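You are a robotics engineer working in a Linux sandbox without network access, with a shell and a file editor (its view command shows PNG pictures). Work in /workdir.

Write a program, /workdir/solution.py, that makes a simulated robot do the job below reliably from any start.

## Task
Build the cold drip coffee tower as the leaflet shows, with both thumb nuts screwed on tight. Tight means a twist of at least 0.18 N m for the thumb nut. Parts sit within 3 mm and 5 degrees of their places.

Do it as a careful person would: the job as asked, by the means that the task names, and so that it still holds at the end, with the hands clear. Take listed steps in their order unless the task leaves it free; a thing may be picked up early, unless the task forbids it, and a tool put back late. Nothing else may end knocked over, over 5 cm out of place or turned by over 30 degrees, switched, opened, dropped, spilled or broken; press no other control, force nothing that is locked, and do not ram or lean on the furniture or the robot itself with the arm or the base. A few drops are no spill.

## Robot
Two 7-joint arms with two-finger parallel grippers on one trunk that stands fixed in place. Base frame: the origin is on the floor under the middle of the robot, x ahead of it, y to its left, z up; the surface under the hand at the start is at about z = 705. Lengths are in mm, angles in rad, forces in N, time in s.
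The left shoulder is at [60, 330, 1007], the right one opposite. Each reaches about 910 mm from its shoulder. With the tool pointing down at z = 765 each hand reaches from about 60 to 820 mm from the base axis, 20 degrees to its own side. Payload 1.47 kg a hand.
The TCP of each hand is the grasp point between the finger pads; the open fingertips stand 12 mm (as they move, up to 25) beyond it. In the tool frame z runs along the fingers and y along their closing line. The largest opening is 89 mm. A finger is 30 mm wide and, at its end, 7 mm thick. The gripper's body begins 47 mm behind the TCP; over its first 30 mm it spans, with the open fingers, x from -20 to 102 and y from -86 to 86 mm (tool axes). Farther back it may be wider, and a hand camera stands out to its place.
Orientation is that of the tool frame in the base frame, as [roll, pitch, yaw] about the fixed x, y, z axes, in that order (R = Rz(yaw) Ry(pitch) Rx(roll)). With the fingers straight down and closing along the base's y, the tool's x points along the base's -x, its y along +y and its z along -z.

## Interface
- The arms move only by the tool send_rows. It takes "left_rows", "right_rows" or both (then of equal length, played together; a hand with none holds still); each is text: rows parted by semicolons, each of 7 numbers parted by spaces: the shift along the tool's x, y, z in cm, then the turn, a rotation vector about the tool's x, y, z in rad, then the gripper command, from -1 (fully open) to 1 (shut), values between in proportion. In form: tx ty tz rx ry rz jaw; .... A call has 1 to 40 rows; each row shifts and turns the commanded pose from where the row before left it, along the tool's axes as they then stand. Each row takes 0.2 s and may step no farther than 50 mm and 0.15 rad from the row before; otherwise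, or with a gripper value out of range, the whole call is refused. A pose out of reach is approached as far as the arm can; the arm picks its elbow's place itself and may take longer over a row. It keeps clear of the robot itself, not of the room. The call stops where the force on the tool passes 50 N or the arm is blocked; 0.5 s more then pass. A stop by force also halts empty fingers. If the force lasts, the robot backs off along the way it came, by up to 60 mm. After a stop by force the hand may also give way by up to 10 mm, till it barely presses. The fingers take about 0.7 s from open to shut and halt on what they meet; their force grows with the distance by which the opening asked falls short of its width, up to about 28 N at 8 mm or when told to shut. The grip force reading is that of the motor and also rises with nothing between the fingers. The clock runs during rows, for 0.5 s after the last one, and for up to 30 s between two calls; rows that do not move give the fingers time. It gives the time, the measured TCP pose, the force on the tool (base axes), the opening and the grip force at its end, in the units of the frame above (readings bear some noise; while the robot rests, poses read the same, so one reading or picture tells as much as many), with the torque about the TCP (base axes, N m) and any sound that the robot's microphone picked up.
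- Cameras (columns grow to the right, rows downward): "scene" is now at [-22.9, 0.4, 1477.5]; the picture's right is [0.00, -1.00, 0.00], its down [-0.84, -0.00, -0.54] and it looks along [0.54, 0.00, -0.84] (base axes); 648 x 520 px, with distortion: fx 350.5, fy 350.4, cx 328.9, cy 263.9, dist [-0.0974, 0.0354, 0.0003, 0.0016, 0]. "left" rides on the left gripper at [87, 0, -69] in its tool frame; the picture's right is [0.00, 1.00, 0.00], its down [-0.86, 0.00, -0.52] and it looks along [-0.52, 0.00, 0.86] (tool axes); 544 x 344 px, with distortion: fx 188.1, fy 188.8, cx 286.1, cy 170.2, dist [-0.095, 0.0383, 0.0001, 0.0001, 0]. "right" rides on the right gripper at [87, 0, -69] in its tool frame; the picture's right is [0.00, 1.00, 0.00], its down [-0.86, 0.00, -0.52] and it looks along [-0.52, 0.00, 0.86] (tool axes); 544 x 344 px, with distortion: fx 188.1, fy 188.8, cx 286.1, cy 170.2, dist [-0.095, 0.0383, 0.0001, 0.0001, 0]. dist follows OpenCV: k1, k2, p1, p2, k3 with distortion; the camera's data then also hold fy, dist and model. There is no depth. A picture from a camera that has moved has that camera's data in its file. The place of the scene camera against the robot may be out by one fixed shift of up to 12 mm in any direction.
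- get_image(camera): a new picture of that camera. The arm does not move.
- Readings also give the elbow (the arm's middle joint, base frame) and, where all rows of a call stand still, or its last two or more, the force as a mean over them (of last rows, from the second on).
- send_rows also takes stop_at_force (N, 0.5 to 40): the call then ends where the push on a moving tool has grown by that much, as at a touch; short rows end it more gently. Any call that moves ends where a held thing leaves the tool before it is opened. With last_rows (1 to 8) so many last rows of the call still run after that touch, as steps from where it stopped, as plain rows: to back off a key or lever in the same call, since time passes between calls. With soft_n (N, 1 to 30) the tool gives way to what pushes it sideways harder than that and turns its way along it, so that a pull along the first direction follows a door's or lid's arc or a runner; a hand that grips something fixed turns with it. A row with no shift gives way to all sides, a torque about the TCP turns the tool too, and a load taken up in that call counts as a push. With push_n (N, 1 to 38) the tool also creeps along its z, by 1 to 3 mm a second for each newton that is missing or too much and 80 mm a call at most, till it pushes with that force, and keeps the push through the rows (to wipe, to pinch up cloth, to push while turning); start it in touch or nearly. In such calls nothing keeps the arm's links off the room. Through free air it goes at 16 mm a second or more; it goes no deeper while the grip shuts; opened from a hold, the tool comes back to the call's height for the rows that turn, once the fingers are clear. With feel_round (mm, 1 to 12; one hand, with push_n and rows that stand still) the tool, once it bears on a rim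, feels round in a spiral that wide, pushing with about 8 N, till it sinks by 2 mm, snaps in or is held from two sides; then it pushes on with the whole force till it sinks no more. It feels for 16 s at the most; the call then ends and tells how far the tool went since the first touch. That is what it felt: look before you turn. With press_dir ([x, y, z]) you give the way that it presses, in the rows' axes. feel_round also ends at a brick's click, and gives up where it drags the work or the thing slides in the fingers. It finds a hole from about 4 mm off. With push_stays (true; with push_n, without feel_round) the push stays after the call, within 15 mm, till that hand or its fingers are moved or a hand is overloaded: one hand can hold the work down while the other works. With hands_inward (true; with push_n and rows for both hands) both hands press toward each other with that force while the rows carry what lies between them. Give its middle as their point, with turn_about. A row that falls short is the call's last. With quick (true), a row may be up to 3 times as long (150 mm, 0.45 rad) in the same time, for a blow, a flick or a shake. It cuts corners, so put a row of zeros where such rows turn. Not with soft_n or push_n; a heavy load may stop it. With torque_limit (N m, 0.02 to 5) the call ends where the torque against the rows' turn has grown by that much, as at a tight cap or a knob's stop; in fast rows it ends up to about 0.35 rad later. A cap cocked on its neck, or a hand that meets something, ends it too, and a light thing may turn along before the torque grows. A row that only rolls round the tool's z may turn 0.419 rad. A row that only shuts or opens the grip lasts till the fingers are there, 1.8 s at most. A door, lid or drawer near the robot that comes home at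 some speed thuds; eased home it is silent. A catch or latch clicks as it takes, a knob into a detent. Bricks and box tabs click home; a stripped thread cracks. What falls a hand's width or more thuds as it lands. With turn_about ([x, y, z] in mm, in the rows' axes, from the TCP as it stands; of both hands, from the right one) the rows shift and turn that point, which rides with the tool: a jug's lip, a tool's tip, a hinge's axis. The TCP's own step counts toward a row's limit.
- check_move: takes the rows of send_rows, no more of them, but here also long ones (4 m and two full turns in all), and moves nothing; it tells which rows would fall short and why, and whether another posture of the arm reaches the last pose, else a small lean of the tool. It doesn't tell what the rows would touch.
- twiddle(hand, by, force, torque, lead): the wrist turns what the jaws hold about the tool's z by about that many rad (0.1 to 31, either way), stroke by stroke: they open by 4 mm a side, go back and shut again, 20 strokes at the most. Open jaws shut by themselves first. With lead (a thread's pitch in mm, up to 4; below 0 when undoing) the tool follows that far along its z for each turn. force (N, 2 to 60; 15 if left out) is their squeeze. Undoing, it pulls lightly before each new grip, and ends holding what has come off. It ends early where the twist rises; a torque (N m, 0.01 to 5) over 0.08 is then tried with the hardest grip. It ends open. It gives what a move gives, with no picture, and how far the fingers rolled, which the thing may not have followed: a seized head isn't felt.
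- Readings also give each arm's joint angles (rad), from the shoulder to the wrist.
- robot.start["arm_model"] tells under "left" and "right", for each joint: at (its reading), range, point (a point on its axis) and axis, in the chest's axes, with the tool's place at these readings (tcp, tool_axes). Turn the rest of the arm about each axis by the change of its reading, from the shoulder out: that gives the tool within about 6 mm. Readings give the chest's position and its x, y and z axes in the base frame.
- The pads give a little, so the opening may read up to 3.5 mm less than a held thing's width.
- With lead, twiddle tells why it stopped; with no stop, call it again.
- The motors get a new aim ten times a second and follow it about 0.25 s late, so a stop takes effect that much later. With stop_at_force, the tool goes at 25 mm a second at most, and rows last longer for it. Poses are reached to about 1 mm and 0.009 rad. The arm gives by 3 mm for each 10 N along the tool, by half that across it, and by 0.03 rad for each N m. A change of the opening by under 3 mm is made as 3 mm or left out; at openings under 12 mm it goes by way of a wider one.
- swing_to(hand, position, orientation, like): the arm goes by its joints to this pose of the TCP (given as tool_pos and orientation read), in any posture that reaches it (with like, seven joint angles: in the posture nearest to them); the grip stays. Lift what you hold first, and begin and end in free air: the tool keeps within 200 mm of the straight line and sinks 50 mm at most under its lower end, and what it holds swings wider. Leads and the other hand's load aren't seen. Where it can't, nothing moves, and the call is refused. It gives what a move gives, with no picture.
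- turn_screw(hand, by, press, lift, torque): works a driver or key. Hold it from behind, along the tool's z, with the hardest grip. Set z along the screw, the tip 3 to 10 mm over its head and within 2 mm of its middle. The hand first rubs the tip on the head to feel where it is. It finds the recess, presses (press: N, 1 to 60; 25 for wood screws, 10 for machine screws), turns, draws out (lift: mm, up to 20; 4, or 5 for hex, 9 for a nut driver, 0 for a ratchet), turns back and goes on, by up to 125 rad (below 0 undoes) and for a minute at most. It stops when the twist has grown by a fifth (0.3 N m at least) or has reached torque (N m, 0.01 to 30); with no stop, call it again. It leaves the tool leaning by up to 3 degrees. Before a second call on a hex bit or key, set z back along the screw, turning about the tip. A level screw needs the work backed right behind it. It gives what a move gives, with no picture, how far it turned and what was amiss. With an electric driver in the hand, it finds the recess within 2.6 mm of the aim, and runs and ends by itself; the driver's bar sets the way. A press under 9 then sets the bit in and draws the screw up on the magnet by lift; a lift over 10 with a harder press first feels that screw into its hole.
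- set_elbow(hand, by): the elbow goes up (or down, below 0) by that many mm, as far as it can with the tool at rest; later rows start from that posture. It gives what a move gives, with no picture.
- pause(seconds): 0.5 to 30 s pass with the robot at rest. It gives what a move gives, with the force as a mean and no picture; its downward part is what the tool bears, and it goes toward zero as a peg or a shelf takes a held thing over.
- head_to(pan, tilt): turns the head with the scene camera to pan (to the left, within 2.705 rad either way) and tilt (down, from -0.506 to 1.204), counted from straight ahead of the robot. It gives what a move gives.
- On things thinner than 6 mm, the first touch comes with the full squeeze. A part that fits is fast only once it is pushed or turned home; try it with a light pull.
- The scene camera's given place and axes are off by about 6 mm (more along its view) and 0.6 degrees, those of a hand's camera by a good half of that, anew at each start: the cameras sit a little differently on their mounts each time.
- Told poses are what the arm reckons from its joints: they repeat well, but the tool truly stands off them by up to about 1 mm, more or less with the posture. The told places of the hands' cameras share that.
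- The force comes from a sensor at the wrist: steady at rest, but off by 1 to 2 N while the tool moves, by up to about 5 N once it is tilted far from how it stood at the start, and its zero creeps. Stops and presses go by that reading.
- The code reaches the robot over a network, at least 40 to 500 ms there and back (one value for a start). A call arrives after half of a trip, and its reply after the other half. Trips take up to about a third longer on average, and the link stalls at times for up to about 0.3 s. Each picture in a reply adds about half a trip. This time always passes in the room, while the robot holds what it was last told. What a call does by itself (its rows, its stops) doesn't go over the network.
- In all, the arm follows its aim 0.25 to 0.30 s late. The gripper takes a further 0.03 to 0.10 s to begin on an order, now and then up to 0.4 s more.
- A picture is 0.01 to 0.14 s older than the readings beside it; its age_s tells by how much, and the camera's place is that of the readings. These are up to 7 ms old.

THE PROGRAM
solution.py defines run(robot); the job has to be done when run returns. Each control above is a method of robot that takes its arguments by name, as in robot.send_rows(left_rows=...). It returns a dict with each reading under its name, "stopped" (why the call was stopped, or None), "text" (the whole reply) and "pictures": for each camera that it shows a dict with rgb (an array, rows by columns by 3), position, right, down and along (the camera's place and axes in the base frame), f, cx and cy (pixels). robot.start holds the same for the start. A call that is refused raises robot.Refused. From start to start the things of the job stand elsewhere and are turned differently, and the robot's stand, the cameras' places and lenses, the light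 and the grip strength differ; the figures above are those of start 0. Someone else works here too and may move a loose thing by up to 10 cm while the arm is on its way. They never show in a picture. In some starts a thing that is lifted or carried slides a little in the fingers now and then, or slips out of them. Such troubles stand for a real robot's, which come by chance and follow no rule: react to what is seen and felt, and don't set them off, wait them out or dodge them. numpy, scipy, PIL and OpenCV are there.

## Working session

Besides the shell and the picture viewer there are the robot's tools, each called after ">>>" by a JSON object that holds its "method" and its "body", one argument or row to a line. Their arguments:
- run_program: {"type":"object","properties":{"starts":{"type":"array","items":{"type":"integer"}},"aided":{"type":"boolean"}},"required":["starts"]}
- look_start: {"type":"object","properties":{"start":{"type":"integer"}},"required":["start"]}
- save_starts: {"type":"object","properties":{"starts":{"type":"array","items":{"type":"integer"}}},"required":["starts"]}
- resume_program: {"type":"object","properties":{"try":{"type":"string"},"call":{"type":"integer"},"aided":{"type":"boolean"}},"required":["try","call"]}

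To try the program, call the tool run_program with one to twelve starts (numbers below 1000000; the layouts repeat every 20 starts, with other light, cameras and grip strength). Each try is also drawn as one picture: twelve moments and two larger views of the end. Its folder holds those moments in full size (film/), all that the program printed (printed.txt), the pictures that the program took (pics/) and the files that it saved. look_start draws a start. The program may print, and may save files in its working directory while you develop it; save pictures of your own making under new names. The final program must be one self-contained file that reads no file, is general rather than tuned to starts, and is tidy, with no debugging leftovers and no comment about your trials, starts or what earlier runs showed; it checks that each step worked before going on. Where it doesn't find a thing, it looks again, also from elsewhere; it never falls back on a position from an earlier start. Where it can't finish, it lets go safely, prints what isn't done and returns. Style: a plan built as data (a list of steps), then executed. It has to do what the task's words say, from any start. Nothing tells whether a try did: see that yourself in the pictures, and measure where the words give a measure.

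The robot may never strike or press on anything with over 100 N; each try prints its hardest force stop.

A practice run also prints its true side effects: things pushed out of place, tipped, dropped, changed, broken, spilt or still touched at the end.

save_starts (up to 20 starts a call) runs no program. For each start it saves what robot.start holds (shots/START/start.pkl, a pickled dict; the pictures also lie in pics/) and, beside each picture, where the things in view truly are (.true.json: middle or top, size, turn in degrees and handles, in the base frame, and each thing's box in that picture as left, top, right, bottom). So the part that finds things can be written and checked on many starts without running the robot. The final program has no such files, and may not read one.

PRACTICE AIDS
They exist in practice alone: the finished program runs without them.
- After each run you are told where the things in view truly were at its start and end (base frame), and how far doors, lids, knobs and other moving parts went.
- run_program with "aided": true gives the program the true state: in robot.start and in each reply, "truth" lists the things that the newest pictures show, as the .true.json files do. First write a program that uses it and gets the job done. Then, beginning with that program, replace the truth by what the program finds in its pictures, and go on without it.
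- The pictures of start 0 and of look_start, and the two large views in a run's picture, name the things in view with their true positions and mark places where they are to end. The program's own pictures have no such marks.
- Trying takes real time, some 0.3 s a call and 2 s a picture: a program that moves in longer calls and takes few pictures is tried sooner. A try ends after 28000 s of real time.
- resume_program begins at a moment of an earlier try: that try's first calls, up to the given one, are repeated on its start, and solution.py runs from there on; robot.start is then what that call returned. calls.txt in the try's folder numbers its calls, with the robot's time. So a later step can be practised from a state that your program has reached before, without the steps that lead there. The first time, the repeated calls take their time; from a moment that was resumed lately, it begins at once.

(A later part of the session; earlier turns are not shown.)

```bash
cd /workdir && ps aux | grep f1b | grep -v grep; wc -l tmp/f_after.txt tmp/f_before.txt tmp/f_before3.txt; wc -l src/*.py; diff -r src src_043 | head -300
```

```text
   0 tmp/f_after.txt
  16 tmp/f_before.txt
   0 tmp/f_before3.txt
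  16 total
  231 src/a_geom.py
   97 src/b_parts.py
  172 src/c_vision.py
  138 src/d_search.py
  158 src/e_arm.py
  326 src/f_bench.py
  425 src/g_job.py
 1547 total
diff -r src/a_geom.py src_043/a_geom.py
177c177
<     """Solids less cuts, with the edges that a camera can see of them. Under `sunk` a holder hides the shape."""
---
>     """Solids less cuts, with the edges that a camera can see of them."""
179,180c179,180
<     def __init__(self, solids, cuts=(), step=3.0, sunk=-np.inf):
<         self.solids, self.cuts, self.step, self.sunk = solids, cuts, step, sunk
---
>     def __init__(self, solids, cuts=(), step=3.0):
>         self.solids, self.cuts, self.step = solids, cuts, step
230c230
<         shown = ~self.hides(points, eye) & (self.distance(points) < 0.5) & (points[:, 2] > self.sunk)
---
>         shown = ~self.hides(points, eye) & (self.distance(points) < 0.5)
diff -r src/b_parts.py src_043/b_parts.py
92,94c92,94
<              (.04, -.04, -.1), (.08, .06, .55), grips(14, 50, 9, 0, 8), tips=(0, 140, 108), sinks=(),
<              shifts=grips(14, 29.5, 2.2, 72) + grips(14, 43, 4, 108, -108) + grips(43, 2.2, 6, 115, -115, 130, 100))
< NEEDLE = Kind(Shape([Round((0, 0), (3, 4), (3, 114), (7, 114), (7, 132), (0, 132))], step=2, sunk=35),
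---
>              (0, -.02, .05), (.07, .05, .5), grips(14, 50, 9, 0, 8),
>              tips=(0, 108), shifts=grips(14, 29.5, 2.2, 72) + grips(14, 43, 4, 108, -108), sinks=())
> NEEDLE = Kind(Shape([Round((0, 0), (3, 4), (3, 114), (7, 114), (7, 132), (0, 132))], step=2),
diff -r src/c_vision.py src_043/c_vision.py
22d21
<         self.unexplained = np.ones(self.image.shape[:2], np.float32)
71,75d69
< 
<     def explain(self, shape, pose):
<         """Marks the edges of a known thing, so that a search passes over them."""
<         for column, row in self.project(pose.place(self.edges(shape, pose)[0])):
<             cv2.circle(self.unexplained, (round(column), round(row)), 2, 0, -1)
diff -r src/d_search.py src_043/d_search.py
13d12
<         doubled *= cv2.remap(view.unexplained, pixels.astype(np.float32), None, cv2.INTER_LINEAR)
diff -r src/f_bench.py src_043/f_bench.py
59d58
<         self.far = np.inf       # how far ahead a part can lie; beyond stands the leaflet, with its pictures of parts
197d195
<         self.far = max(part.middle[0] for part in self.known()) + 120
207,211c205,208
<         shape = part.kind.shape
<         points, middle = pose.place(shape.core), pose.place(shape.middle)
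<         return -6 < pose.place(shape.points)[:, 2].min() - self.base.pose.p[2] < 28 and middle[0] < self.far and all(
<             (other.kind.shape.distance(other.pose.local(points)) < 0).mean() < 0.15 and norm(other.middle - middle) > 20
<             for other in self.known([part]))
---
>         points = pose.place(part.kind.shape.core)
>         return (-6 < pose.place(part.kind.shape.points)[:, 2].min() - self.base.pose.p[2] < 28 and
>                 all((other.kind.shape.distance(other.pose.local(points)) < 0).mean() < 0.15
>                     and norm(other.middle - pose.place(part.kind.shape.middle)) > 20 for other in self.known([part])))
227c224
<                 if askew.score > gain * fit.score and askew.pose.tilt < (max(kind.tips) + 40) * DEG:
---
>                 if askew.score > gain * fit.score and askew.pose.tilt < 130 * DEG:
239,241d235
<         shown = [view for views, _, _ in regions for view in views]
<         for view, part in product(shown, self.known()) if fallen else ():
<             view.explain(part.kind.shape, part.pose)
250,251c244,246
<         for view in shown:
<             view.masks[1:] = [(part.kind.shape, part.pose) for part in self.known()]
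---
>         for views, _, _ in regions:
>             for view in views:
>                 view.masks[1:] = [(part.kind.shape, part.pose) for part in self.known()]
259d253
<         ends = np.outer([0, part.kind.shape.height], UP)
261,262c255,256
<             norm(other.pose.place(ends) - fit.pose.place(ends)).min() > 6 and other.count > fit.count / 2
<             and other.score > max(1.2 * fit.score, FOUND) for other in self.search(part, [view], part.middle, 115, 2))
---
>             norm(other.pose.p - fit.pose.p) > 6 and other.score > max(1.2 * fit.score, FOUND)
>             and other.count > fit.count / 2 for other in self.search(part, [view], part.middle, 115, 2))
286,298d279
<     def look_near(self, place):
<         """Looks about a place for the missing parts, and for the neighbours that they may have upset."""
<         place = np.r_[place[:2], TABLE]
<         views = self.look_round(self.active, place)
<         doubted = {other: other.pose for other in self.known()
<                    if not other.placed and norm((other.middle - place)[:2]) < 150
<                    and judged(other.kind, views, other.pose, other.slack).score < FOUND}
<         for other in doubted:
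<             other.pose = None
<         self.identify([(views, place, 200)], fallen=True)
<         for other, pose in doubted.items():
<             other.pose = other.pose or pose
< 
300c281
<         """Looks for a part where it was lost, then all over the table."""
---
>         """Looks for a part, and the neighbours that it may have upset, where it was lost; then all over the table."""
302,303c283,293
<             self.active.open_to(max(self.active.gap, self.active.grip.width + 16))
<             self.look_near(part.missed)
---
>             arm, near = self.active, np.r_[part.missed[:2], TABLE]
>             arm.open_to(max(arm.gap, arm.grip.width + 16))
>             views = self.look_round(arm, near)
>             doubted = {other: other.pose for other in self.known()
>                        if not other.placed and norm((other.middle - near)[:2]) < 150
>                        and judged(other.kind, views, other.pose, other.slack).score < FOUND}
>             for other in doubted:
>                 other.pose = None
>             self.identify([(views, near, 200)], fallen=True)
>             for other, pose in doubted.items():
>                 other.pose = other.pose or pose
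307,310d296
<                 if part.pose:       # what shows from afar may be something else
<                     part.lose()
<                     self.use(min(self.arms, key=lambda arm: norm(arm.shoulder - part.missed)))
<                     self.look_near(part.missed)
```

```bash
cd /workdir && echo AFTER; cat tmp/f_after.txt | cut -c1-220; echo BEFORE; cat tmp/f_before.txt tmp/f_before3.txt | cut -c1-220
```

```text
AFTER
BEFORE
grounds cup        31s 0.49 n761 t0 d81 e- | 0.27 n662 t124 d86 e- | 0.24 n704 t128 d80 e- | 0.22 n662 t101 d96 e-
sieve disc          4s 
sieve disc         12s 0.22 n393 t0 d88 e- | 0.21 n510 t110 d142 e- | 0.20 n643 t102 d99 e- | 0.17 n454 t114 d247 e-
sieve disc         10s 0.27 n388 t0 d87 e- | 0.18 n502 t102 d143 e- | 0.16 n307 t119 d251 e- | 0.16 n607 t107 d47 e-
sieve disc         10s 0.24 n637 t111 d19 e- | 0.22 n577 t0 d110 e- | 0.19 n666 t103 d74 e- | 0.16 n391 t0 d195 e-
flask shelf        17s 0.75 n1207 t1 d3 e- | 0.75 n1206 t1 d3 e- | 0.74 n1207 t1 d3 e- | 0.74 n1209 t1 d3 e-
second thumb nut    9s 0.50 n315 t114 d97 e- | 0.42 n353 t0 d94 e- | 0.18 n318 t85 d82 e- | 0.16 n332 t105 d116 e-
valve needle       22s 0.36 n601 t1 d0 e- | 0.16 n738 t89 d126 e- | 0.15 n614 t117 d134 e- | 0.15 n652 t113 d144 e-
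valve needle       21s 0.41 n598 t2 d7 e- | 0.22 n737 t100 d106 e- | 0.18 n745 t94 d111 e- | 0.17 n553 t119 d146 e-
first thumb nut     9s 0.44 n320 t99 d84 e- | 0.41 n325 t97 d84 e- | 0.39 n350 t0 d83 e- | 0.12 n335 t92 d68 e-
first thumb nut    10s 0.43 n350 t0 d1 e- | 0.40 n325 t102 d1 e- | 0.39 n329 t91 d1 e- | 0.13 n242 t0 d155 e-
second thumb nut   12s 0.42 n350 t0 d1 e- | 0.39 n323 t106 d1 e- | 0.39 n325 t100 d1 e- | 0.38 n327 t100 d2 e-
sieve disc          6s 0.57 n554 t0 d3 e- | 0.02 n127 t101 d147 e- | 0.01 n147 t108 d153 e- | 0.00 n45 t109 d145 e-
valve needle       21s 0.49 n744 t107 d76 e5/105 | 0.49 n746 t109 d78 e4/105 | 0.36 n700 t76 d76 e3/105 | 0.20 n720 t108 d68 e12/105
valve needle       19s 0.21 n738 t93 d142 e142/88 | 0.20 n745 t117 d199 e199/88 | 0.19 n735 t92 d136 e135/88 | 0.17 n746 t116 d24 e38/88
valve needle       20s 0.20 n747 t116 d195 e208/88 | 0.18 n703 t92 d183 e197/88 | 0.17 n750 t114 d184 e196/88 | 0.16 n745 t117 d194 e185/88
```

```bash
cd /workdir && cat src/f_bench.py
```

```text
# ---------------------------------------------------------------- the bench

FOUND = 0.22        # the score from which a fit counts
ASKEW = 0.15        # how far a part may lean where it has fallen
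STILL = [.3, .3, .15, .003, .003, .005]     # how far the fit of a part that has stayed put may stray
SAME_HEIGHT = [1, 1, .1, 1, 1, 1]           # narrows a fit's slack, since one view hardly tells the height
# Views of the base for calibration: heading, pitch (degrees), and the TCP from the base's foot (ahead, outward, up).
BASE_VIEWS = [(0, 25, (-50, 30, 250)), (0, 0, (-70, 100, 200)), (-80, 0, (-30, 30, 200)), (0, 0, (-60, 0, 300)),
              (0, 10, (-10, -70, 200)), (80, 0, (-20, 10, 210)), (0, 20, (-20, 0, 150))]
# Views of the parts on either side, likewise, and those for a second search.
SIDE_VIEWS = [(0, 25, (-50, 210, 245)), (0, 25, (-70, 400, 255)), (0, 25, (-140, 300, 270))]
MORE_VIEWS = [(0, 10, (-120, 100, 300)), (0, 10, (-100, 330, 300)), (0, 30, (-20, 300, 330))]


def slack_of(lean):
    """How far the fit of a loose part may stray, if it may lean so far."""
    return np.array([8, 8, 1.5 + 15 * lean, lean, lean, .2])


@dataclass(eq=False)
class Part:
    name: str
    kind: Kind
    pose: Pose = None
    views: list = field(default_factory=list)       # the latest views of it at this place
    placed: bool = False
    failed: list = field(default_factory=list)      # the arms and grips that did not do with it
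    tried: list = field(default_factory=list)       # the poses of the tool that it was reached for with
    misfits: int = 0                                # how often it did not go into its place
    missed: np.ndarray = None                       # where it was lost from sight
    stood: Pose = None                              # where it was laid out

    def lose(self):
        self.missed, self.pose, self.views, self.placed = self.middle, None, [], False

    @property
    def middle(self):
        return self.pose.place(self.kind.shape.middle)

    @property
    def top(self):
        return self.pose.place(self.kind.shape.points)[:, 2].max()

    @property
    def slack(self):
        return slack_of(self.kind.lean if self.pose.tilt < 3 * DEG else ASKEW)


class Bench:
    """The arms, the parts and what is known of where they are."""

    def __init__(self, robot, parts):
        self.robot, self.arms = robot, [Arm(robot, "left"), Arm(robot, "right")]
        self.base = Part("tower base", BASE, placed=True)
        self.parts = {part.name: part for part in (self.base, *parts)}
        self.active = None
        self.far = np.inf       # how far ahead a part can lie; beyond stands the leaflet, with its pictures of parts

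    def known(self, but=()):
        return [part for part in self.parts.values() if part.pose and part not in but]

    def look(self, arm):
        view = arm.look()
        if arm.holds:
            arm.holds.pose = arm.pose @ arm.held
        view.masks += [(part.kind.shape, part.pose) for part in self.known()]
        return view

    # ---- getting about

    def home(self, arm):
        middle = self.base.pose.p[1] if self.base.pose else 0.0
        return Pose([380, middle + arm.outward * 400, 1090], tool_axes(0, 10 * DEG))

    def use(self, arm):
        """Sends the other arm out of the way."""
        if self.active not in (arm, None):
            self.travel(self.active, self.home(self.active))
            self.active.swing(self.home(self.active))
        self.active = arm

    def passes(self, arm, tool):
        """Whether the hand and its load, at this pose, are well above all that stands near."""
        points = tool.place(hand_shape(round(arm.gap), True).points)
        if arm.holds:
            points = np.vstack([points, (tool @ arm.held).place(arm.holds.kind.shape.points)])
        return points[:, 2].min() > TABLE + 70 and not any(
            (norm((points - part.middle)[points[:, 2] < part.top + 20, :2]) < part.kind.shape.reach + 50).any()
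            for part in self.known([arm.holds]))

    def travel(self, arm, goal):
        """Takes the hand to the goal: joint by joint where straight moves may not lead there, else straight."""
        turns = norm(turn_of(goal.R @ arm.pose.R.T)) > 30 * DEG
        if arm.cramped or turns and (awkward(arm.pose) or awkward(goal)):
            arm.cramped = False
            with suppress(self.robot.Refused, OutOfReach):
                return self.cross(arm, goal, swings=True)
        self.cross(arm, goal, swings=False)

    def cross(self, arm, goal, swings):
        """Up, across above all that stands near the way, and down."""
        start = arm.pose
        for height in np.arange(TABLE, TABLE + 620, 15):
            up, over = (end.at_height(max(end.p[2], height)) for end in (start, goal))
            if self.passes(arm, up) and self.passes(arm, over):
                way = [pose.moved(UP * -30) for pose in arm.arc(up, over, 16)] if swings else line(up, over, 16)
                if way and all(self.passes(arm, pose) for pose in way[1:-1]):
                    break
        else:
            raise OutOfReach(f"the {arm.side} arm finds no free way")
        if height > start.p[2]:
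            try:
                arm.go(up)
            except OutOfReach:
                arm.go(up.moved(60 * unit(self.home(arm).at_height(height).p - up.p)))
        if swings:
            arm.swing(over)
        else:
            arm.go(over)
        if height > goal.p[2]:
            arm.go(goal, 30)

    def visit(self, arm, station):
        """Goes to a place to look from: higher where the tower is in the way, and no farther than the arm gets."""
        while not self.passes(arm, station):
            station = station.moved(UP * 15)
        with suppress(OutOfReach):
            self.travel(arm, station)

    def clearance(self, tool, gap, but):
        """The room between the hand and the parts."""
        hand = hand_shape(round(gap), True)
        corners, room = tool.place(hand.points), 100.0
        for part in self.known(but):
            if norm(part.middle - tool.place(hand.middle)) < hand.reach + part.kind.shape.reach + 20:
                room = min(room, part.kind.shape.distance(part.pose.local(corners)).min(),
                           hand.distance(tool.local(part.pose.place(part.kind.shape.points))).min())
        return room

    def reaches(self, arm, tool, but):
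        """Whether the arm gets to this pose with its wrist and forearm clear of the table and the parts."""
        angles = arm.posture(tool)
        if angles is None:
            return False
        elbow, wrist, _, flange = arm.forward(angles)[2][3:]
        spine = np.vstack([np.linspace(elbow, wrist, 6), flange, tool.place(UP * -190)])
        passing = np.maximum(wrist - arm.shoulder, [-np.inf, -np.inf, 0])      # the wrist's way up, by the shoulder
        return norm(passing) > FOLDED and spine[:, 2].min() > TABLE + 85 and all(
            part.kind.shape.distance(part.pose.local(spine)).min() > 65 for part in self.known(but))

    # ---- the first survey

    def spot_base(self):
        for head in (None, (0.0, 1.0), (0.3, 0.85), (-0.3, 0.85)):
            if head:
                self.robot.head_to(pan=head[0], tilt=head[1])
            view = View(self.robot.get_image(camera="scene")["pictures"]["scene"])
            fits = candidates(BASE, [view], (500, 0, TABLE + 5), (230, 320), [10, 10, 8, .01, .01, .1], count=6)
            if fits and fits[0].score > 0.3:
                return upright((*fits[0].pose.p[:2], TABLE), fits[0].pose.yaw)
        raise Trouble("the tower base is not to be seen")

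    def views_from(self, arm, stations):
        self.use(arm)
        views = []
        for heading, pitch, (ahead, outward, up) in stations:
            place = self.base.pose.p + [ahead, outward * arm.outward, up]
            place[0] = max(place[0], 300)
            self.visit(arm, Pose(place, tool_axes(heading * DEG, pitch * DEG)))
            views.append(arm.look())
        return views

    def survey(self):
        """Calibrates both hand cameras on the base and finds all parts."""
        self.use(None)
        for arm in self.arms:
            arm.swing(self.home(arm))
        self.base.pose = self.spot_base()
        view_sets = [self.views_from(arm, BASE_VIEWS + SIDE_VIEWS) for arm in self.arms]
        pose, mounts, share = calibrate_on(self.base.pose, [views[:len(BASE_VIEWS)] for views in view_sets])
        if share < 0.85:
            raise Setback("the pictures of the base do not agree")
        self.base.pose = pose
        top = np.array([(x, y, 24) for x in (-88, -55, 55, 88) for y in (-45, -25, 25, 45)])
        for arm, views, arm.mount in zip(self.arms, view_sets, mounts):
            for view in views:
                view.camera = view.told @ arm.mount
            greys = [view.colours(view.project(pose.place(top)))[view.sees(top, BASE.shape, pose)] for view in views]
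            arm.grey = np.median(np.vstack(greys), 0)
            for view in views:
                view.grey = arm.grey
        self.identify([(views[len(BASE_VIEWS):], self.side_of(arm), 280) for arm, views in zip(self.arms, view_sets)])
        if len(self.known()) < len(self.parts):
            self.scan(MORE_VIEWS)
        self.far = max(part.middle[0] for part in self.known()) + 120

    def side_of(self, arm):
        return 460, self.base.pose.p[1] + arm.outward * 270

    def scan(self, stations, fallen=False):
        self.identify([(self.views_from(arm, stations), self.side_of(arm), 280) for arm in self.arms], fallen)

    def free(self, part, pose):
        """Whether the part may be at this pose: near the table, and not where another one is."""
        shape = part.kind.shape
        points, middle = pose.place(shape.core), pose.place(shape.middle)
        return -6 < pose.place(shape.points)[:, 2].min() - self.base.pose.p[2] < 28 and middle[0] < self.far and all(
            (other.kind.shape.distance(other.pose.local(points)) < 0).mean() < 0.15 and norm(other.middle - middle) > 20
            for other in self.known([part]))

    def search(self, part, views, middle, half, count, fallen=False):
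        """Fits of the part about a place, the best first. One that has fallen may lie anyhow."""
        kind, fits = part.kind, []
        floor = self.base.pose.p[2] + (10 if kind.period == np.pi else 4)
        for tip in kind.tips if fallen else (0,):
            slack = slack_of(ASKEW if tip else kind.lean)
            fits += candidates(kind, views, (*middle[:2], floor), (half, half), slack, count, tip)
        fits = sorted((fit for fit in fits if self.free(part, fit.pose)), key=lambda fit: -fit.score)
        for index, fit in enumerate(fits[:4]):
            if fit.score > 0.1 and (fallen or kind.lean >= ASKEW):
                level = fit.pose.tilt < 3 * DEG and kind.lean < ASKEW
                askew = leaning(kind, views, fit, slack_of(ASKEW)) if level and kind.shape.height > 100 else fit
                askew = polished(kind, views, askew, slack_of(ASKEW))
                gain = (1.15 if askew.pose.tilt > 3 * DEG else 1.3) if level else 0
                if askew.score > gain * fit.score and askew.pose.tilt < (max(kind.tips) + 40) * DEG:
                    fits[index] = askew
        for fit in fits if fallen else ():
            fit.score *= min(1.0, 1.6 * fit.count / max(other.count + 1 for other in fits))     # mostly hidden
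            if fit.pose.tilt > 45 * DEG:        # the long edges of a lying part suit any rim
                fit.score *= min(1.0, 1.2 * fit.crosswise)
        return sorted(fits, key=lambda fit: -fit.score)

    def identify(self, regions, fallen=False):
        """Gives each missing part the best fit of its kind that no other part has taken.
        A region is a list of views, its middle and half its width."""
        missing = [part for part in self.parts.values() if not part.pose]
        shown = [view for views, _, _ in regions for view in views]
        for view, part in product(shown, self.known()) if fallen else ():
            view.explain(part.kind.shape, part.pose)
        offers = [(fit, kind, views) for views, middle, half in regions
                  for kind, part in {part.kind: part for part in missing}.items()
                  for fit in self.search(part, views, middle, half, 4, fallen)]
        for fit, kind, views in sorted(offers, key=lambda offer: -offer[0].score):
            part = next((part for part in missing if part.kind is kind and not part.pose), None)
            if part and fit.score > FOUND + 0.05 and self.free(part, fit.pose):
                part.pose, part.views = fit.pose, list(views)
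                part.stood = part.stood if fallen else fit.pose
        for view in shown:
            view.masks[1:] = [(part.kind.shape, part.pose) for part in self.known()]

    # ---- keeping track

    def stays(self, part, view):
        """Whether the view shows a loose part where it was, and nothing more like it nearby."""
        fit = judged(part.kind, [view], part.pose, part.slack * SAME_HEIGHT)
        aside = np.cross(fit.pose.place(part.kind.shape.middle) - part.middle, unit(part.middle - view.camera.p))
        ends = np.outer([0, part.kind.shape.height], UP)
        return fit.score > 0.15 and norm(aside) < 6.5 and not any(
            norm(other.pose.place(ends) - fit.pose.place(ends)).min() > 6 and other.count > fit.count / 2
            and other.score > max(1.2 * fit.score, FOUND) for other in self.search(part, [view], part.middle, 115, 2))

    @staticmethod
    def shows_bore(part, view):
        """Whether the end of a nut that is taken for its closed top has a dark middle."""
        spots = [np.zeros(3), *(8 * turn(UP * way)[0] for way in range(6))]
        face = part.pose.place(UP * part.kind.shape.height + spots)
        middle, *ring = view.colours(view.project(face))[:, 0]
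        return unit(view.camera.p - face[0]) @ part.pose.R[:, 2] > 0.5 and middle < 0.6 * np.median(ring)

    def track(self, part, view):
        """Sets a loose part's pose right by one more view."""
        part.views = part.views[-4:] + [view]
        part.pose = refine(part.kind.shape, part.views, part.pose, part.slack * SAME_HEIGHT).pose

    def look_round(self, arm, place):
        """Views of a place from three sides."""
        height, views = max(place[2] + 130, TABLE + 240), []
        arm.move(arm.pose.at_height(max(arm.pose.p[2], height)))
        for ahead, aside in ((-30, 70), (-30, -70), (-110, 0)):
            self.visit(arm, Pose([max(place[0] + ahead, 300), place[1] + aside, height], tool_axes(0, 20 * DEG)))
            views.append(self.look(arm))
        return views

    def look_near(self, place):
        """Looks about a place for the missing parts, and for the neighbours that they may have upset."""
        place = np.r_[place[:2], TABLE]
        views = self.look_round(self.active, place)
        doubted = {other: other.pose for other in self.known()
                   if not other.placed and norm((other.middle - place)[:2]) < 150
                   and judged(other.kind, views, other.pose, other.slack).score < FOUND}
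        for other in doubted:
            other.pose = None
        self.identify([(views, place, 200)], fallen=True)
        for other, pose in doubted.items():
            other.pose = other.pose or pose

    def find_again(self, part):
        """Looks for a part where it was lost, then all over the table."""
        if part.missed is not None:
            self.active.open_to(max(self.active.gap, self.active.grip.width + 16))
            self.look_near(part.missed)
        for stations in (SIDE_VIEWS, MORE_VIEWS):
            if not part.pose:
                self.scan(stations, fallen=True)
                if part.pose:       # what shows from afar may be something else
                    part.lose()
                    self.use(min(self.arms, key=lambda arm: norm(arm.shoulder - part.missed)))
                    self.look_near(part.missed)
        if not part.pose:
            raise Trouble(f"the {part.name} is not to be found")

    def base_stays(self, arm, view):
        """Whether the tower stands where it stood, as far as the view tells. If not, the arm looks round for it."""
        fit = refine(BASE.shape, [view], self.base.pose, STILL)
        if fit.score > 0.4 or fit.count < 80:
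            return True
        old, views = self.base.pose, self.look_round(arm, self.base.middle)
        fits = candidates(BASE, views, old.p, (130, 130), [8, 8, .3, .002, .002, .15], count=2)
        if fits and fits[0].score > 1.3 * judged(BASE, views, old, STILL).score:
            moved = upright(fits[0].pose.p, old.yaw + wrap(fits[0].pose.yaw - old.yaw, np.pi)) @ old.inverse()
            for part in self.known():
                if part.placed:
                    part.pose, part.views = moved @ part.pose, []
        return False
```

```bash
cd /workdir && cat src/g_job.py
```

```text
# ---------------------------------------------------------------- the job

@dataclass
class Step:
    name: str
    kind: Kind
    onto: tuple             # the part that takes it, or the two that it spans
    seat: tuple             # where its underside ends, in their frame
    depth: float            # how far it goes in or on
    ending: str = "seat"    # "seat", "drop" (the fingers cannot follow it all the way) or "screw"
    push: float = 3.0       # the force that it is lowered with
    slant: float = 0.0      # how far its gripped end dips, so that its holes find their pins one after the other


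PLAN = [
    Step("drip jug", JUG, ("tower base",), (0, 0, 19), 5),
    Step("jug funnel", FUNNEL, ("drip jug",), (0, 0, 73), 7),
    Step("first long post", LONG_POST, ("tower base",), (-70, 0, 10), 14, push=7),
    Step("second long post", LONG_POST, ("tower base",), (70, 0, 10), 14, push=7),
    Step("cup shelf", CUP_SHELF, ("first long post", "second long post"), (0, 0, 139), 26),
    Step("grounds cup", CUP, ("cup shelf",), (0, 0, -18), 30),
    Step("sieve disc", SIEVE, ("grounds cup",), (0, 0, 4), 60, "drop"),
    Step("cup lid", CUP_LID, ("grounds cup",), (0, 0, 57), 7),
    Step("first short post", SHORT_POST, ("first long post",), (0, 0, 151), 14, push=7),
    Step("second short post", SHORT_POST, ("second long post",), (0, 0, 151), 14, push=7),
    Step("flask shelf", FLASK_SHELF, ("first short post", "second short post"), (0, 0, 85), 22, slant=2 * DEG),
    Step("first thumb nut", NUT, ("first short post",), (0, 0, 97), 10, "screw"),
    Step("second thumb nut", NUT, ("second short post",), (0, 0, 97), 10, "screw"),
    Step("water flask", FLASK, ("flask shelf",), (0, 0, -9), 21),
    Step("valve needle", NEEDLE, ("water flask",), (0, 0, 4), 100),
    Step("flask lid", FLASK_LID, ("water flask",), (0, 0, 97), 36),
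]

THREAD, LEAD = 8.0, 1.25        # how far a nut runs down, in all and in one turn
ATTEMPTS, MISFITS = 10, 5       # how often a step is begun, and how often its part may refuse to go in
# Where to try in turn, about the place that the pictures give.
ASIDE = sorted(((x, y) for x in range(-4, 5) for y in range(-4, 5) if np.hypot(x, y) < (2.5 if (x + y) % 2 else 4.1)),
               key=lambda way: np.hypot(*way))
# Free places on the table, from the base's foot.
SPOTS = [(-120, 0), (-130, 50), (-130, -50), (130, 0), (130, -50), (-170, 0)]


class Builder(Bench):
    def __init__(self, robot):
        super().__init__(robot, [Part(step.name, step.kind) for step in PLAN])

    def seat_of(self, step):
        hosts = [self.parts[name].pose for name in step.onto]
        places = [host.place(step.seat) for host in hosts]
        across = places[-1] - places[0]
        return upright(np.mean(places, 0), np.arctan2(across[1], across[0]) if len(hosts) > 1 else hosts[0].yaw)

    # ---- choosing a hand and a grip

    def stance(self, arm, part, grip, pose, rise):
        """Of the turns of this pose that leave the part the same, the one that suits the arm best; and its cost."""
        best, way = (np.inf, None), pose.p - arm.shoulder
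        floor = min(pose.place(part.kind.shape.points)[:, 2].min(), self.base.pose.p[2] + 4)
        # The hand is meant to come close to the parts of the tower that stand on this pose's axis.
        near = [part] + [other for other in self.known() if other.placed and norm((other.pose.p - pose.p)[:2]) < 10]
        for spin in np.arange(0, 2 * np.pi - 0.01, part.kind.period or 15 * DEG):
            turned = pose @ upright((0, 0, 0), spin)
            tool = turned @ grip.tool
            heading = np.arctan2(tool.R[0, 1], -tool.R[1, 1])
            cost = 3 * abs(wrap(heading - 0.6 * np.arctan2(way[1], way[0]))) + 20 * abs(tool.R[2, 1])
            cost += 4 * sum(norm(tool.p - old.p) < 20 and tool.R[:, 1] @ old.R[:, 1] > 0.9 for old in part.tried)
            if cost >= best[0] or tool.place(hand_shape(round(grip.width), True).points)[:, 2].min() < floor:
                continue
            room = min(self.clearance(backed_off(tool, up), grip.width + 14, near) for up in (0, 25, 50, 80, 150, 220))
            cost += max(0.0, 16 - room) if room > 0 else np.inf
            if cost < best[0] and all(self.reaches(arm, tool.moved(UP * up), near) for up in (0, rise)):
                best = cost, turned
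        return best

    def choose(self, part, grips, start, goal, rise):
        """The arm, the grip, and the part's pose as it is taken, that get it best from the start to the goal."""
        options = []
        for (rank, grip), arm in product(enumerate(grips), self.arms):
            cost = 3 * rank + norm(start.p - arm.shoulder) / 50
            cost += 12 * part.failed.count(grip) + 4 * part.failed.count(arm)
            if all(cost < option[0] for option in options):
                to_take, taken = self.stance(arm, part, grip, start, 80)
                to_put, put = self.stance(arm, part, grip, goal, rise) if taken else (np.inf, None)
                options += [(cost + to_take + to_put, arm, grip, taken)] * bool(put)
        return min(options, key=lambda option: option[0])[1:] if options else None

    def choose_for(self, step, start):
        return self.choose(self.parts[step.name], step.kind.grips, start, self.seat_of(step), step.depth + 45)

    # ---- picking up

    def hover(self, arm, goal):
        """Takes the hand to a pose in free air, or near enough to it for a first look."""
        try:
            self.travel(arm, goal)
        except OutOfReach:
            if norm(arm.pose.p - goal.p) > 30 or norm(turn_of(arm.pose.R @ goal.R.T)) > 0.1:
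                raise

    def pick(self, part, arm, grip, taken):
        """Comes down on the part in three stages, with a look after each, and lifts it."""
        part.pose = taken
        part.tried.append(taken @ grip.tool)
        over = part.top - taken.place(grip.point)[2] + 28
        self.use(arm)
        arm.grip = grip
        for up in (over + 70, over, 0):
            goal = backed_off(part.pose @ grip.tool, up)
            if up > over:
                self.hover(arm, goal)
                arm.open_to(grip.width + 16)
            elif arm.move(goal, 5, stop_at_force=6):
                if arm.cramped:
                    raise OutOfReach(f"the {arm.side} arm does not get down to the {part.name}")
                if arm.pose.p[2] > goal.p[2] + 4:
                    part.failed += [arm, grip]
                    part.lose()
                    raise Setback(f"the hand met something on its way to the {part.name}")
                arm.shift(UP * 2)
            view = self.look(arm)
            if up and not self.stays(part, view):
                part.lose()
                raise Setback(f"the {part.name} was not where it had been")
            self.track(part, view)
            if part.kind is NUT and self.shows_bore(part, view):
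                part.pose = part.pose @ Pose(UP * NUT.shape.height, turn([np.pi, 0, 0]))
                raise Setback(f"the {part.name} lies the other way round")
        arm.open_to(0)
        if abs(arm.gap - grip.width) > 3.5:
            part.failed += [arm, grip]
            part.lose()
            raise Setback(f"the fingers did not close on the {part.name}")
        arm.holds, arm.held = part, self.squared(part.kind, grip, arm.pose.inverse() @ part.pose)
        view = self.look(arm).within(arm.pose)
        arm.held = refine(part.kind.shape, [view], arm.held, STILL, spans=(2, 1.5, 1.5)).pose
        arm.origin, arm.first_held = arm.pose @ arm.held, arm.held
        arm.outline = as_seen(part.kind.shape, view, arm.held)
        arm.go(arm.pose.moved(UP * 25), 8)

    @staticmethod
    def squared(kind, grip, held):
        """The pose in the tool frame after the closing pads have set the part square and midway between them."""
        pads = held.R[:, 1] if kind.period else unit(np.array([0, -1, 0]) + held.R[1, 2] * held.R[:, 2])
        squared = held.moved(0, np.cross(pads, [0, -1, 0]))
        squared.p += held.place(grip.point) * [1, 0, 1] - squared.place(grip.point)
        return squared

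    def see_held(self, arm, view):
        """Measures how the part sits in the fingers, where it may have slid or swung since the last look."""
        part, view = arm.holds, view.within(arm.pose)
        down, pads = -arm.pose.R[2], arm.held.place(arm.grip.point)
        slack = [.7, .3, 1.7 if len(part.kind.sinks) > 1 else .2, .003, .02, .005]
        slid = [arm.held.about(pads, [0, swing, 0]).moved(down * sink)
                for sink, swing in product(part.kind.sinks, (0, -.06, .06))]
        fits = [refine(arm.outline, [view], pose, slack, spans=(3, 2, 1.5, 1.5), axes=arm.held.R) for pose in slid]
        still = refine(arm.outline, [view], arm.held, STILL, spans=(2, 1.5, 1.5))
        for fit in fits:
            fit.score *= min(1.0, fit.count / max(still.count, 1))      # edges that it would hide count against it
            fit.score /= 1.07 + 3.5 * norm(turn_of(fit.pose.R @ arm.held.R.T))
        arm.held = max([Fit(arm.held, still.score), *fits], key=lambda fit: fit.score).pose
        part.pose = arm.pose @ arm.held

    def set_down(self, arm, pose):
        part = arm.holds
        self.travel(arm, pose.moved(UP * 75) @ arm.held.inverse())
        self.see_held(arm, self.look(arm))
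        arm.go(pose.moved(UP * 70) @ arm.held.inverse())
        self.lower(arm, pose, -8, 1.5)
        self.release(arm)
        part.pose = pose.moved((part.middle - pose.place(part.kind.shape.middle)) * [1, 1, 0])      # it settles

    def spots_for(self, part):
        """The poses in which the part could be set down, clear of all others."""
        kind, places = part.kind, [self.base.pose.p + [ahead, aside, 0] for ahead, aside in SPOTS]
        if kind.stands and part.stood:
            places.insert(0, part.stood.p)
        spots = [upright(place, yaw * DEG) @ kind.shape.resting(tip)
                 for tip in sorted({0, kind.tips[-1]}) if tip or kind.stands
                 for place in places for yaw in ((90, -90, 180, 0) if tip else (90,))]
        return [spot for spot in spots if all(
            other.kind.shape.distance(other.pose.local(spot.place(kind.shape.points))).min() > 25
            for other in self.known([part]))]

    def relay(self, part, step):
        """Sets a part down so that it can be taken to its place from there, or else so that it can be set down so."""
        grips, spots = [*part.kind.grips, *part.kind.shifts], self.spots_for(part)
        good = [spot for spot in spots if self.choose_for(step, spot)]
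        fair = (spot for spot in spots if any(self.choose(part, grips, spot, goal, 75) for goal in good[:2]))
        for spot in chain(good, fair):
            choice = self.choose(part, grips, part.pose, spot, 75)
            if choice:
                arm, grip, _ = choice
                put = self.stance(arm, part, grip, spot, 75)[1]
                self.pick(part, *choice)
                return self.set_down(arm, put)
        raise Trouble(f"the {step.name} is out of reach")

    def fetch(self, step):
        part = self.parts[step.name]
        if not part.pose:
            self.find_again(part)
        for _ in range(3):
            choice = self.choose_for(step, part.pose)
            if choice:
                return self.pick(part, *choice)
            self.relay(part, step)
        raise Setback(f"the {step.name} lies badly")

    # ---- putting in place

    def see_hosts(self, step, view):
        for name in step.onto:
            host, slack = self.parts[name], [2, 2, .3, .003, .003, .02]
            host.views = host.views[-2:] + [view]
            host.pose = refine(host.kind.shape, host.views, host.pose, slack, spans=(3, 2, 1.5, 1.5)).pose

    def aim(self, arm, step, yaw, up):
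        """The tool's pose that holds the part `up` above its seat."""
        seat = self.seat_of(step)
        yaw = yaw + (wrap(seat.yaw - yaw, step.kind.period) if step.kind.period else 0)
        return upright(seat.p + UP * up, yaw) @ Pose(R=turn([0, step.slant, 0])) @ arm.held.inverse()

    def line_up(self, arm, target):
        """Shifts the held part's underside to the target, as nearly as the arm's steps allow."""
        for _ in range(3):
            miss = target - (arm.pose @ arm.held).p
            if abs(miss[:2]).max() < 0.6 and abs(miss[2]) < 1.5:
                break
            if arm.shift(np.round(miss), 2, stop_at_force=3):
                break

    def bring(self, arm, step):
        """Carries the part to just above its place, and sets the aim right by three looks."""
        put = self.stance(arm, arm.holds, arm.grip, self.seat_of(step), step.depth + 45)[1]
        if not put:
            raise Setback(f"the place of the {step.name} is out of reach")
        back = put.R[:, 0] * (0 if step.kind.period or awkward(arm.grip.tool) else -70)     # for a sight of the host
        self.travel(arm, self.aim(arm, step, put.yaw, step.depth + 45).moved(back))
        view = self.look(arm)
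        if not self.base_stays(arm, view):
            self.travel(arm, self.aim(arm, step, put.yaw, step.depth + 45).moved(back))
            view = self.look(arm)
        for up in (step.depth + 20, step.depth + 8 + 70 * step.slant, None):
            self.see_held(arm, view)
            self.see_hosts(step, view)
            if up:
                goal = self.aim(arm, step, put.yaw, up)
                arm.go(goal.at_height(max(arm.pose.p[2], goal.p[2])))
                if arm.move(arm.pose.at_height(goal.p[2]), 5, stop_at_force=6):
                    arm.shift(UP * 3)
                view = self.look(arm)

    def height_over(self, arm, seat):
        return (arm.pose @ arm.held).p[2] - seat.p[2]

    def lower(self, arm, seat, to, step, force=3):
        return arm.shift(UP * (to - self.height_over(arm, seat)), step, stop_at_force=force)

    def unswing(self, arm, step):
        """A shelf swings in the fingers when its far end is held up. Turns it back about that end."""
        self.see_held(arm, self.look(arm))
        pose = arm.holds.pose
        swung = -np.arcsin(pose.R[2, 0]) - step.slant
        if swung > 0.7 * DEG:
            level = pose.about(pose.place([-70, 0, 0]), pose.R[:, 1] * -swung)
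            arm.move(level @ arm.held.inverse(), 2, stop_at_force=6)

    def insert(self, arm, step):
        """Lowers the part by feel. Where it bears on a rim, it is lifted a little and tried a little aside."""
        seat, end, home = self.seat_of(step), -5.0, min(step.depth / 2, 4.0) + 50 * step.slant
        if step.ending == "drop":       # only the thin ends of the fingers fit into the host
            tips = arm.pose.place(UP * finger_reach(arm.gap))[2] + 7
            end = self.height_over(arm, seat) - (tips - self.parts[step.onto[0]].top)
            home = end + 4.5
        middle, height, tries = seat.p, step.depth, 0
        while tries < len(ASIDE):
            self.line_up(arm, np.r_[middle[:2] + ASIDE[tries], seat.p[2] + height + 3])
            touched = self.lower(arm, seat, end, 1.0, step.push) or self.height_over(arm, seat) > end + 1
            if not touched and step.ending != "drop":
                arm.held = arm.first_held
                raise Setback(f"the {step.name} met nothing where its place should be")
            if len(step.onto) > 1:
                self.unswing(arm, step)
            reached, tries = self.height_over(arm, seat), tries + 1
            if reached < home or step.ending == "screw":
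                return
            if reached < height - 3.5:
                middle, height, tries = (arm.pose @ arm.held).p, reached, 1
            if tries >= 9 and reached < np.clip(step.depth / 6, 6.5, step.depth - 3):
                return      # it is home, but has slid in the fingers
            height = max(height, reached)
            arm.shift(UP * (height + 3 - reached), 3)
            self.see_held(arm, self.look(arm))
        arm.holds.misfits += 1
        raise (Setback if arm.holds.misfits < MISFITS else Trouble)(f"the {step.name} does not go into its place")

    def level(self, arm, step):
        pose = arm.pose @ arm.held
        seated = upright((*pose.p[:2], self.seat_of(step).p[2]), pose.yaw)
        arm.move(seated @ arm.held.inverse(), 0.3, stop_at_force=step.push)

    def release(self, arm, spare=10):
        part, arm.holds = arm.holds, None
        part.pose, part.views = arm.pose @ arm.held, []
        arm.open_to(arm.grip.width + spare)
        arm.go(arm.pose.moved(UP * 45), 10)

    def screw(self, arm, step):
        """Runs the nut down stroke by stroke, squares the post that it has dragged round, and tightens it.
        Tells whether it got tight."""
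        middle, floor, left = (arm.pose @ arm.held).p[:2], self.seat_of(step).p[2], THREAD

        def regrip(heading):
            arm.open_to(arm.grip.width + 8)
            arm.roll(arm.pose.yaw - heading, 0.4)
            arm.held = arm.grip.tool.inverse()
            arm.move(upright((*middle, floor + max(left, 0)), heading) @ arm.grip.tool)
            arm.open_to(0)

        for _ in range(26):
            heading = arm.pose.yaw
            hard = arm.roll(heading + 1.3, 0.25, torque_limit=0.08)
            if hard and left < 3:
                break
            if hard:        # cocked on the thread
                arm.roll(-1.0, 0.2)
            left -= (heading - arm.pose.yaw) / (2 * np.pi) * LEAD
            regrip(1.3)
        else:
            return False
        left = 0
        regrip(-0.7)
        arm.roll(-1.4, 0.1)                         # the post follows to the other end of its play
        arm.roll(0.04, 0.03)                        # and back to the middle,
        arm.send([np.zeros(6)] * 5, push_n=5)       # where a push holds it
        arm.roll(2.0, 0.1, push_n=5, torque_limit=0.1)
        for limit in (0.25, 0.25, 0.22, 0.2, 0.185):       # a weak grip slips before the highest
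            regrip(0.5)
            if arm.roll(1.0, 0.08, torque_limit=limit):
                return True
        return False

    def confirm(self, arm, step):
        """Looks whether the part sits in its place; if in doubt, from three sides more."""
        part, seat, slack = self.parts[step.name], self.seat_of(step), [2, 2, .5, .005, .005, .05]
        part.pose, part.placed = upright((*part.pose.p[:2], seat.p[2]), part.pose.yaw), True

        def astray(fit):
            off = fit.pose.p - seat.p
            return fit.score > FOUND and (norm(off[:2]) > 4.5 or off[2] > 3.5 or fit.pose.tilt > 6 * DEG)

        arm.open_to(WIDEST)
        part.views = [self.look(arm)]
        for last in (False, True):
            seated = best = judged(part.kind, part.views, part.pose, slack)
            if step.ending == "drop":       # little shows of a part that lies deep in its host
                shows = refine(part.kind.shape, part.views, seated.pose, STILL).score > 0.15
            else:
                shows = seated.score > 0.18
                best = polished(part.kind, part.views, seated, [4, 4, 4, .1, .1, .1])
            if last and not shows:
                fallen = self.search(part, part.views, part.middle, 150, 4, fallen=True)
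                best = max([best, *fallen], key=lambda fit: fit.score)
            amiss = astray(best) and (astray(seated) or best.score > 1.25 * seated.score)
            if shows and not amiss:
                part.pose = seated.pose
                return
            if not last:
                part.views += self.look_round(arm, part.middle)
        if amiss:
            part.pose, part.placed = best.pose, False
            raise (Trouble if step.ending == "screw" else Setback)(f"the {step.name} does not sit in its place")
        print(f"the {step.name} went home by feel, but the pictures do not show it clearly")

    def perform(self, step, attempt):
        arm = self.active
        anew = arm.holds and (attempt % 2 == 0 or arm.grip in step.kind.shifts)
        if anew or arm.cramped:         # another grip may do better
            self.parts[step.name].failed += [arm, arm.grip]
        if anew:
            self.set_down(arm, arm.origin)
        if not arm.holds:
            self.fetch(step)
        arm = self.active
        self.bring(arm, step)
        self.insert(arm, step)
        if step.slant:
            self.level(arm, step)
        loose = step.ending == "screw" and not self.screw(arm, step)
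        self.release(arm, 4 if step.ending == "drop" else 10)
        if loose:
            raise Trouble(f"the {step.name} could not be made tight")
        self.confirm(arm, step)

    def withdraw(self):
        """Puts back what is still held and takes the hand out of the way."""
        if self.active and self.active.holds:
            self.set_down(self.active, self.active.origin)
        self.use(None)

    def persist(self, title, action):
        """Runs action(attempt) until it meets no setback."""
        for attempt in range(ATTEMPTS):
            try:
                return action(attempt)
            except (Setback, self.robot.Refused) as setback:
                print(f"{title}: {setback}")
        raise Trouble(f"{title}: no success in {ATTEMPTS} attempts")


def run(robot):
    builder = Builder(robot)
    try:
        builder.persist("survey", lambda attempt: builder.survey())
        for step in PLAN:
            builder.persist(step.name, partial(builder.perform, step))
        print("The tower is built.")
    except Trouble as trouble:
        print(f"Stopped: {trouble}. Not in place:", ", ".join(p.name for p in builder.parts.values() if not p.placed))
    try:
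        builder.persist("withdrawing", lambda attempt: builder.withdraw())
    except Trouble as trouble:
        print(f"Stopped: {trouble}. The hands may not be clear.")
```

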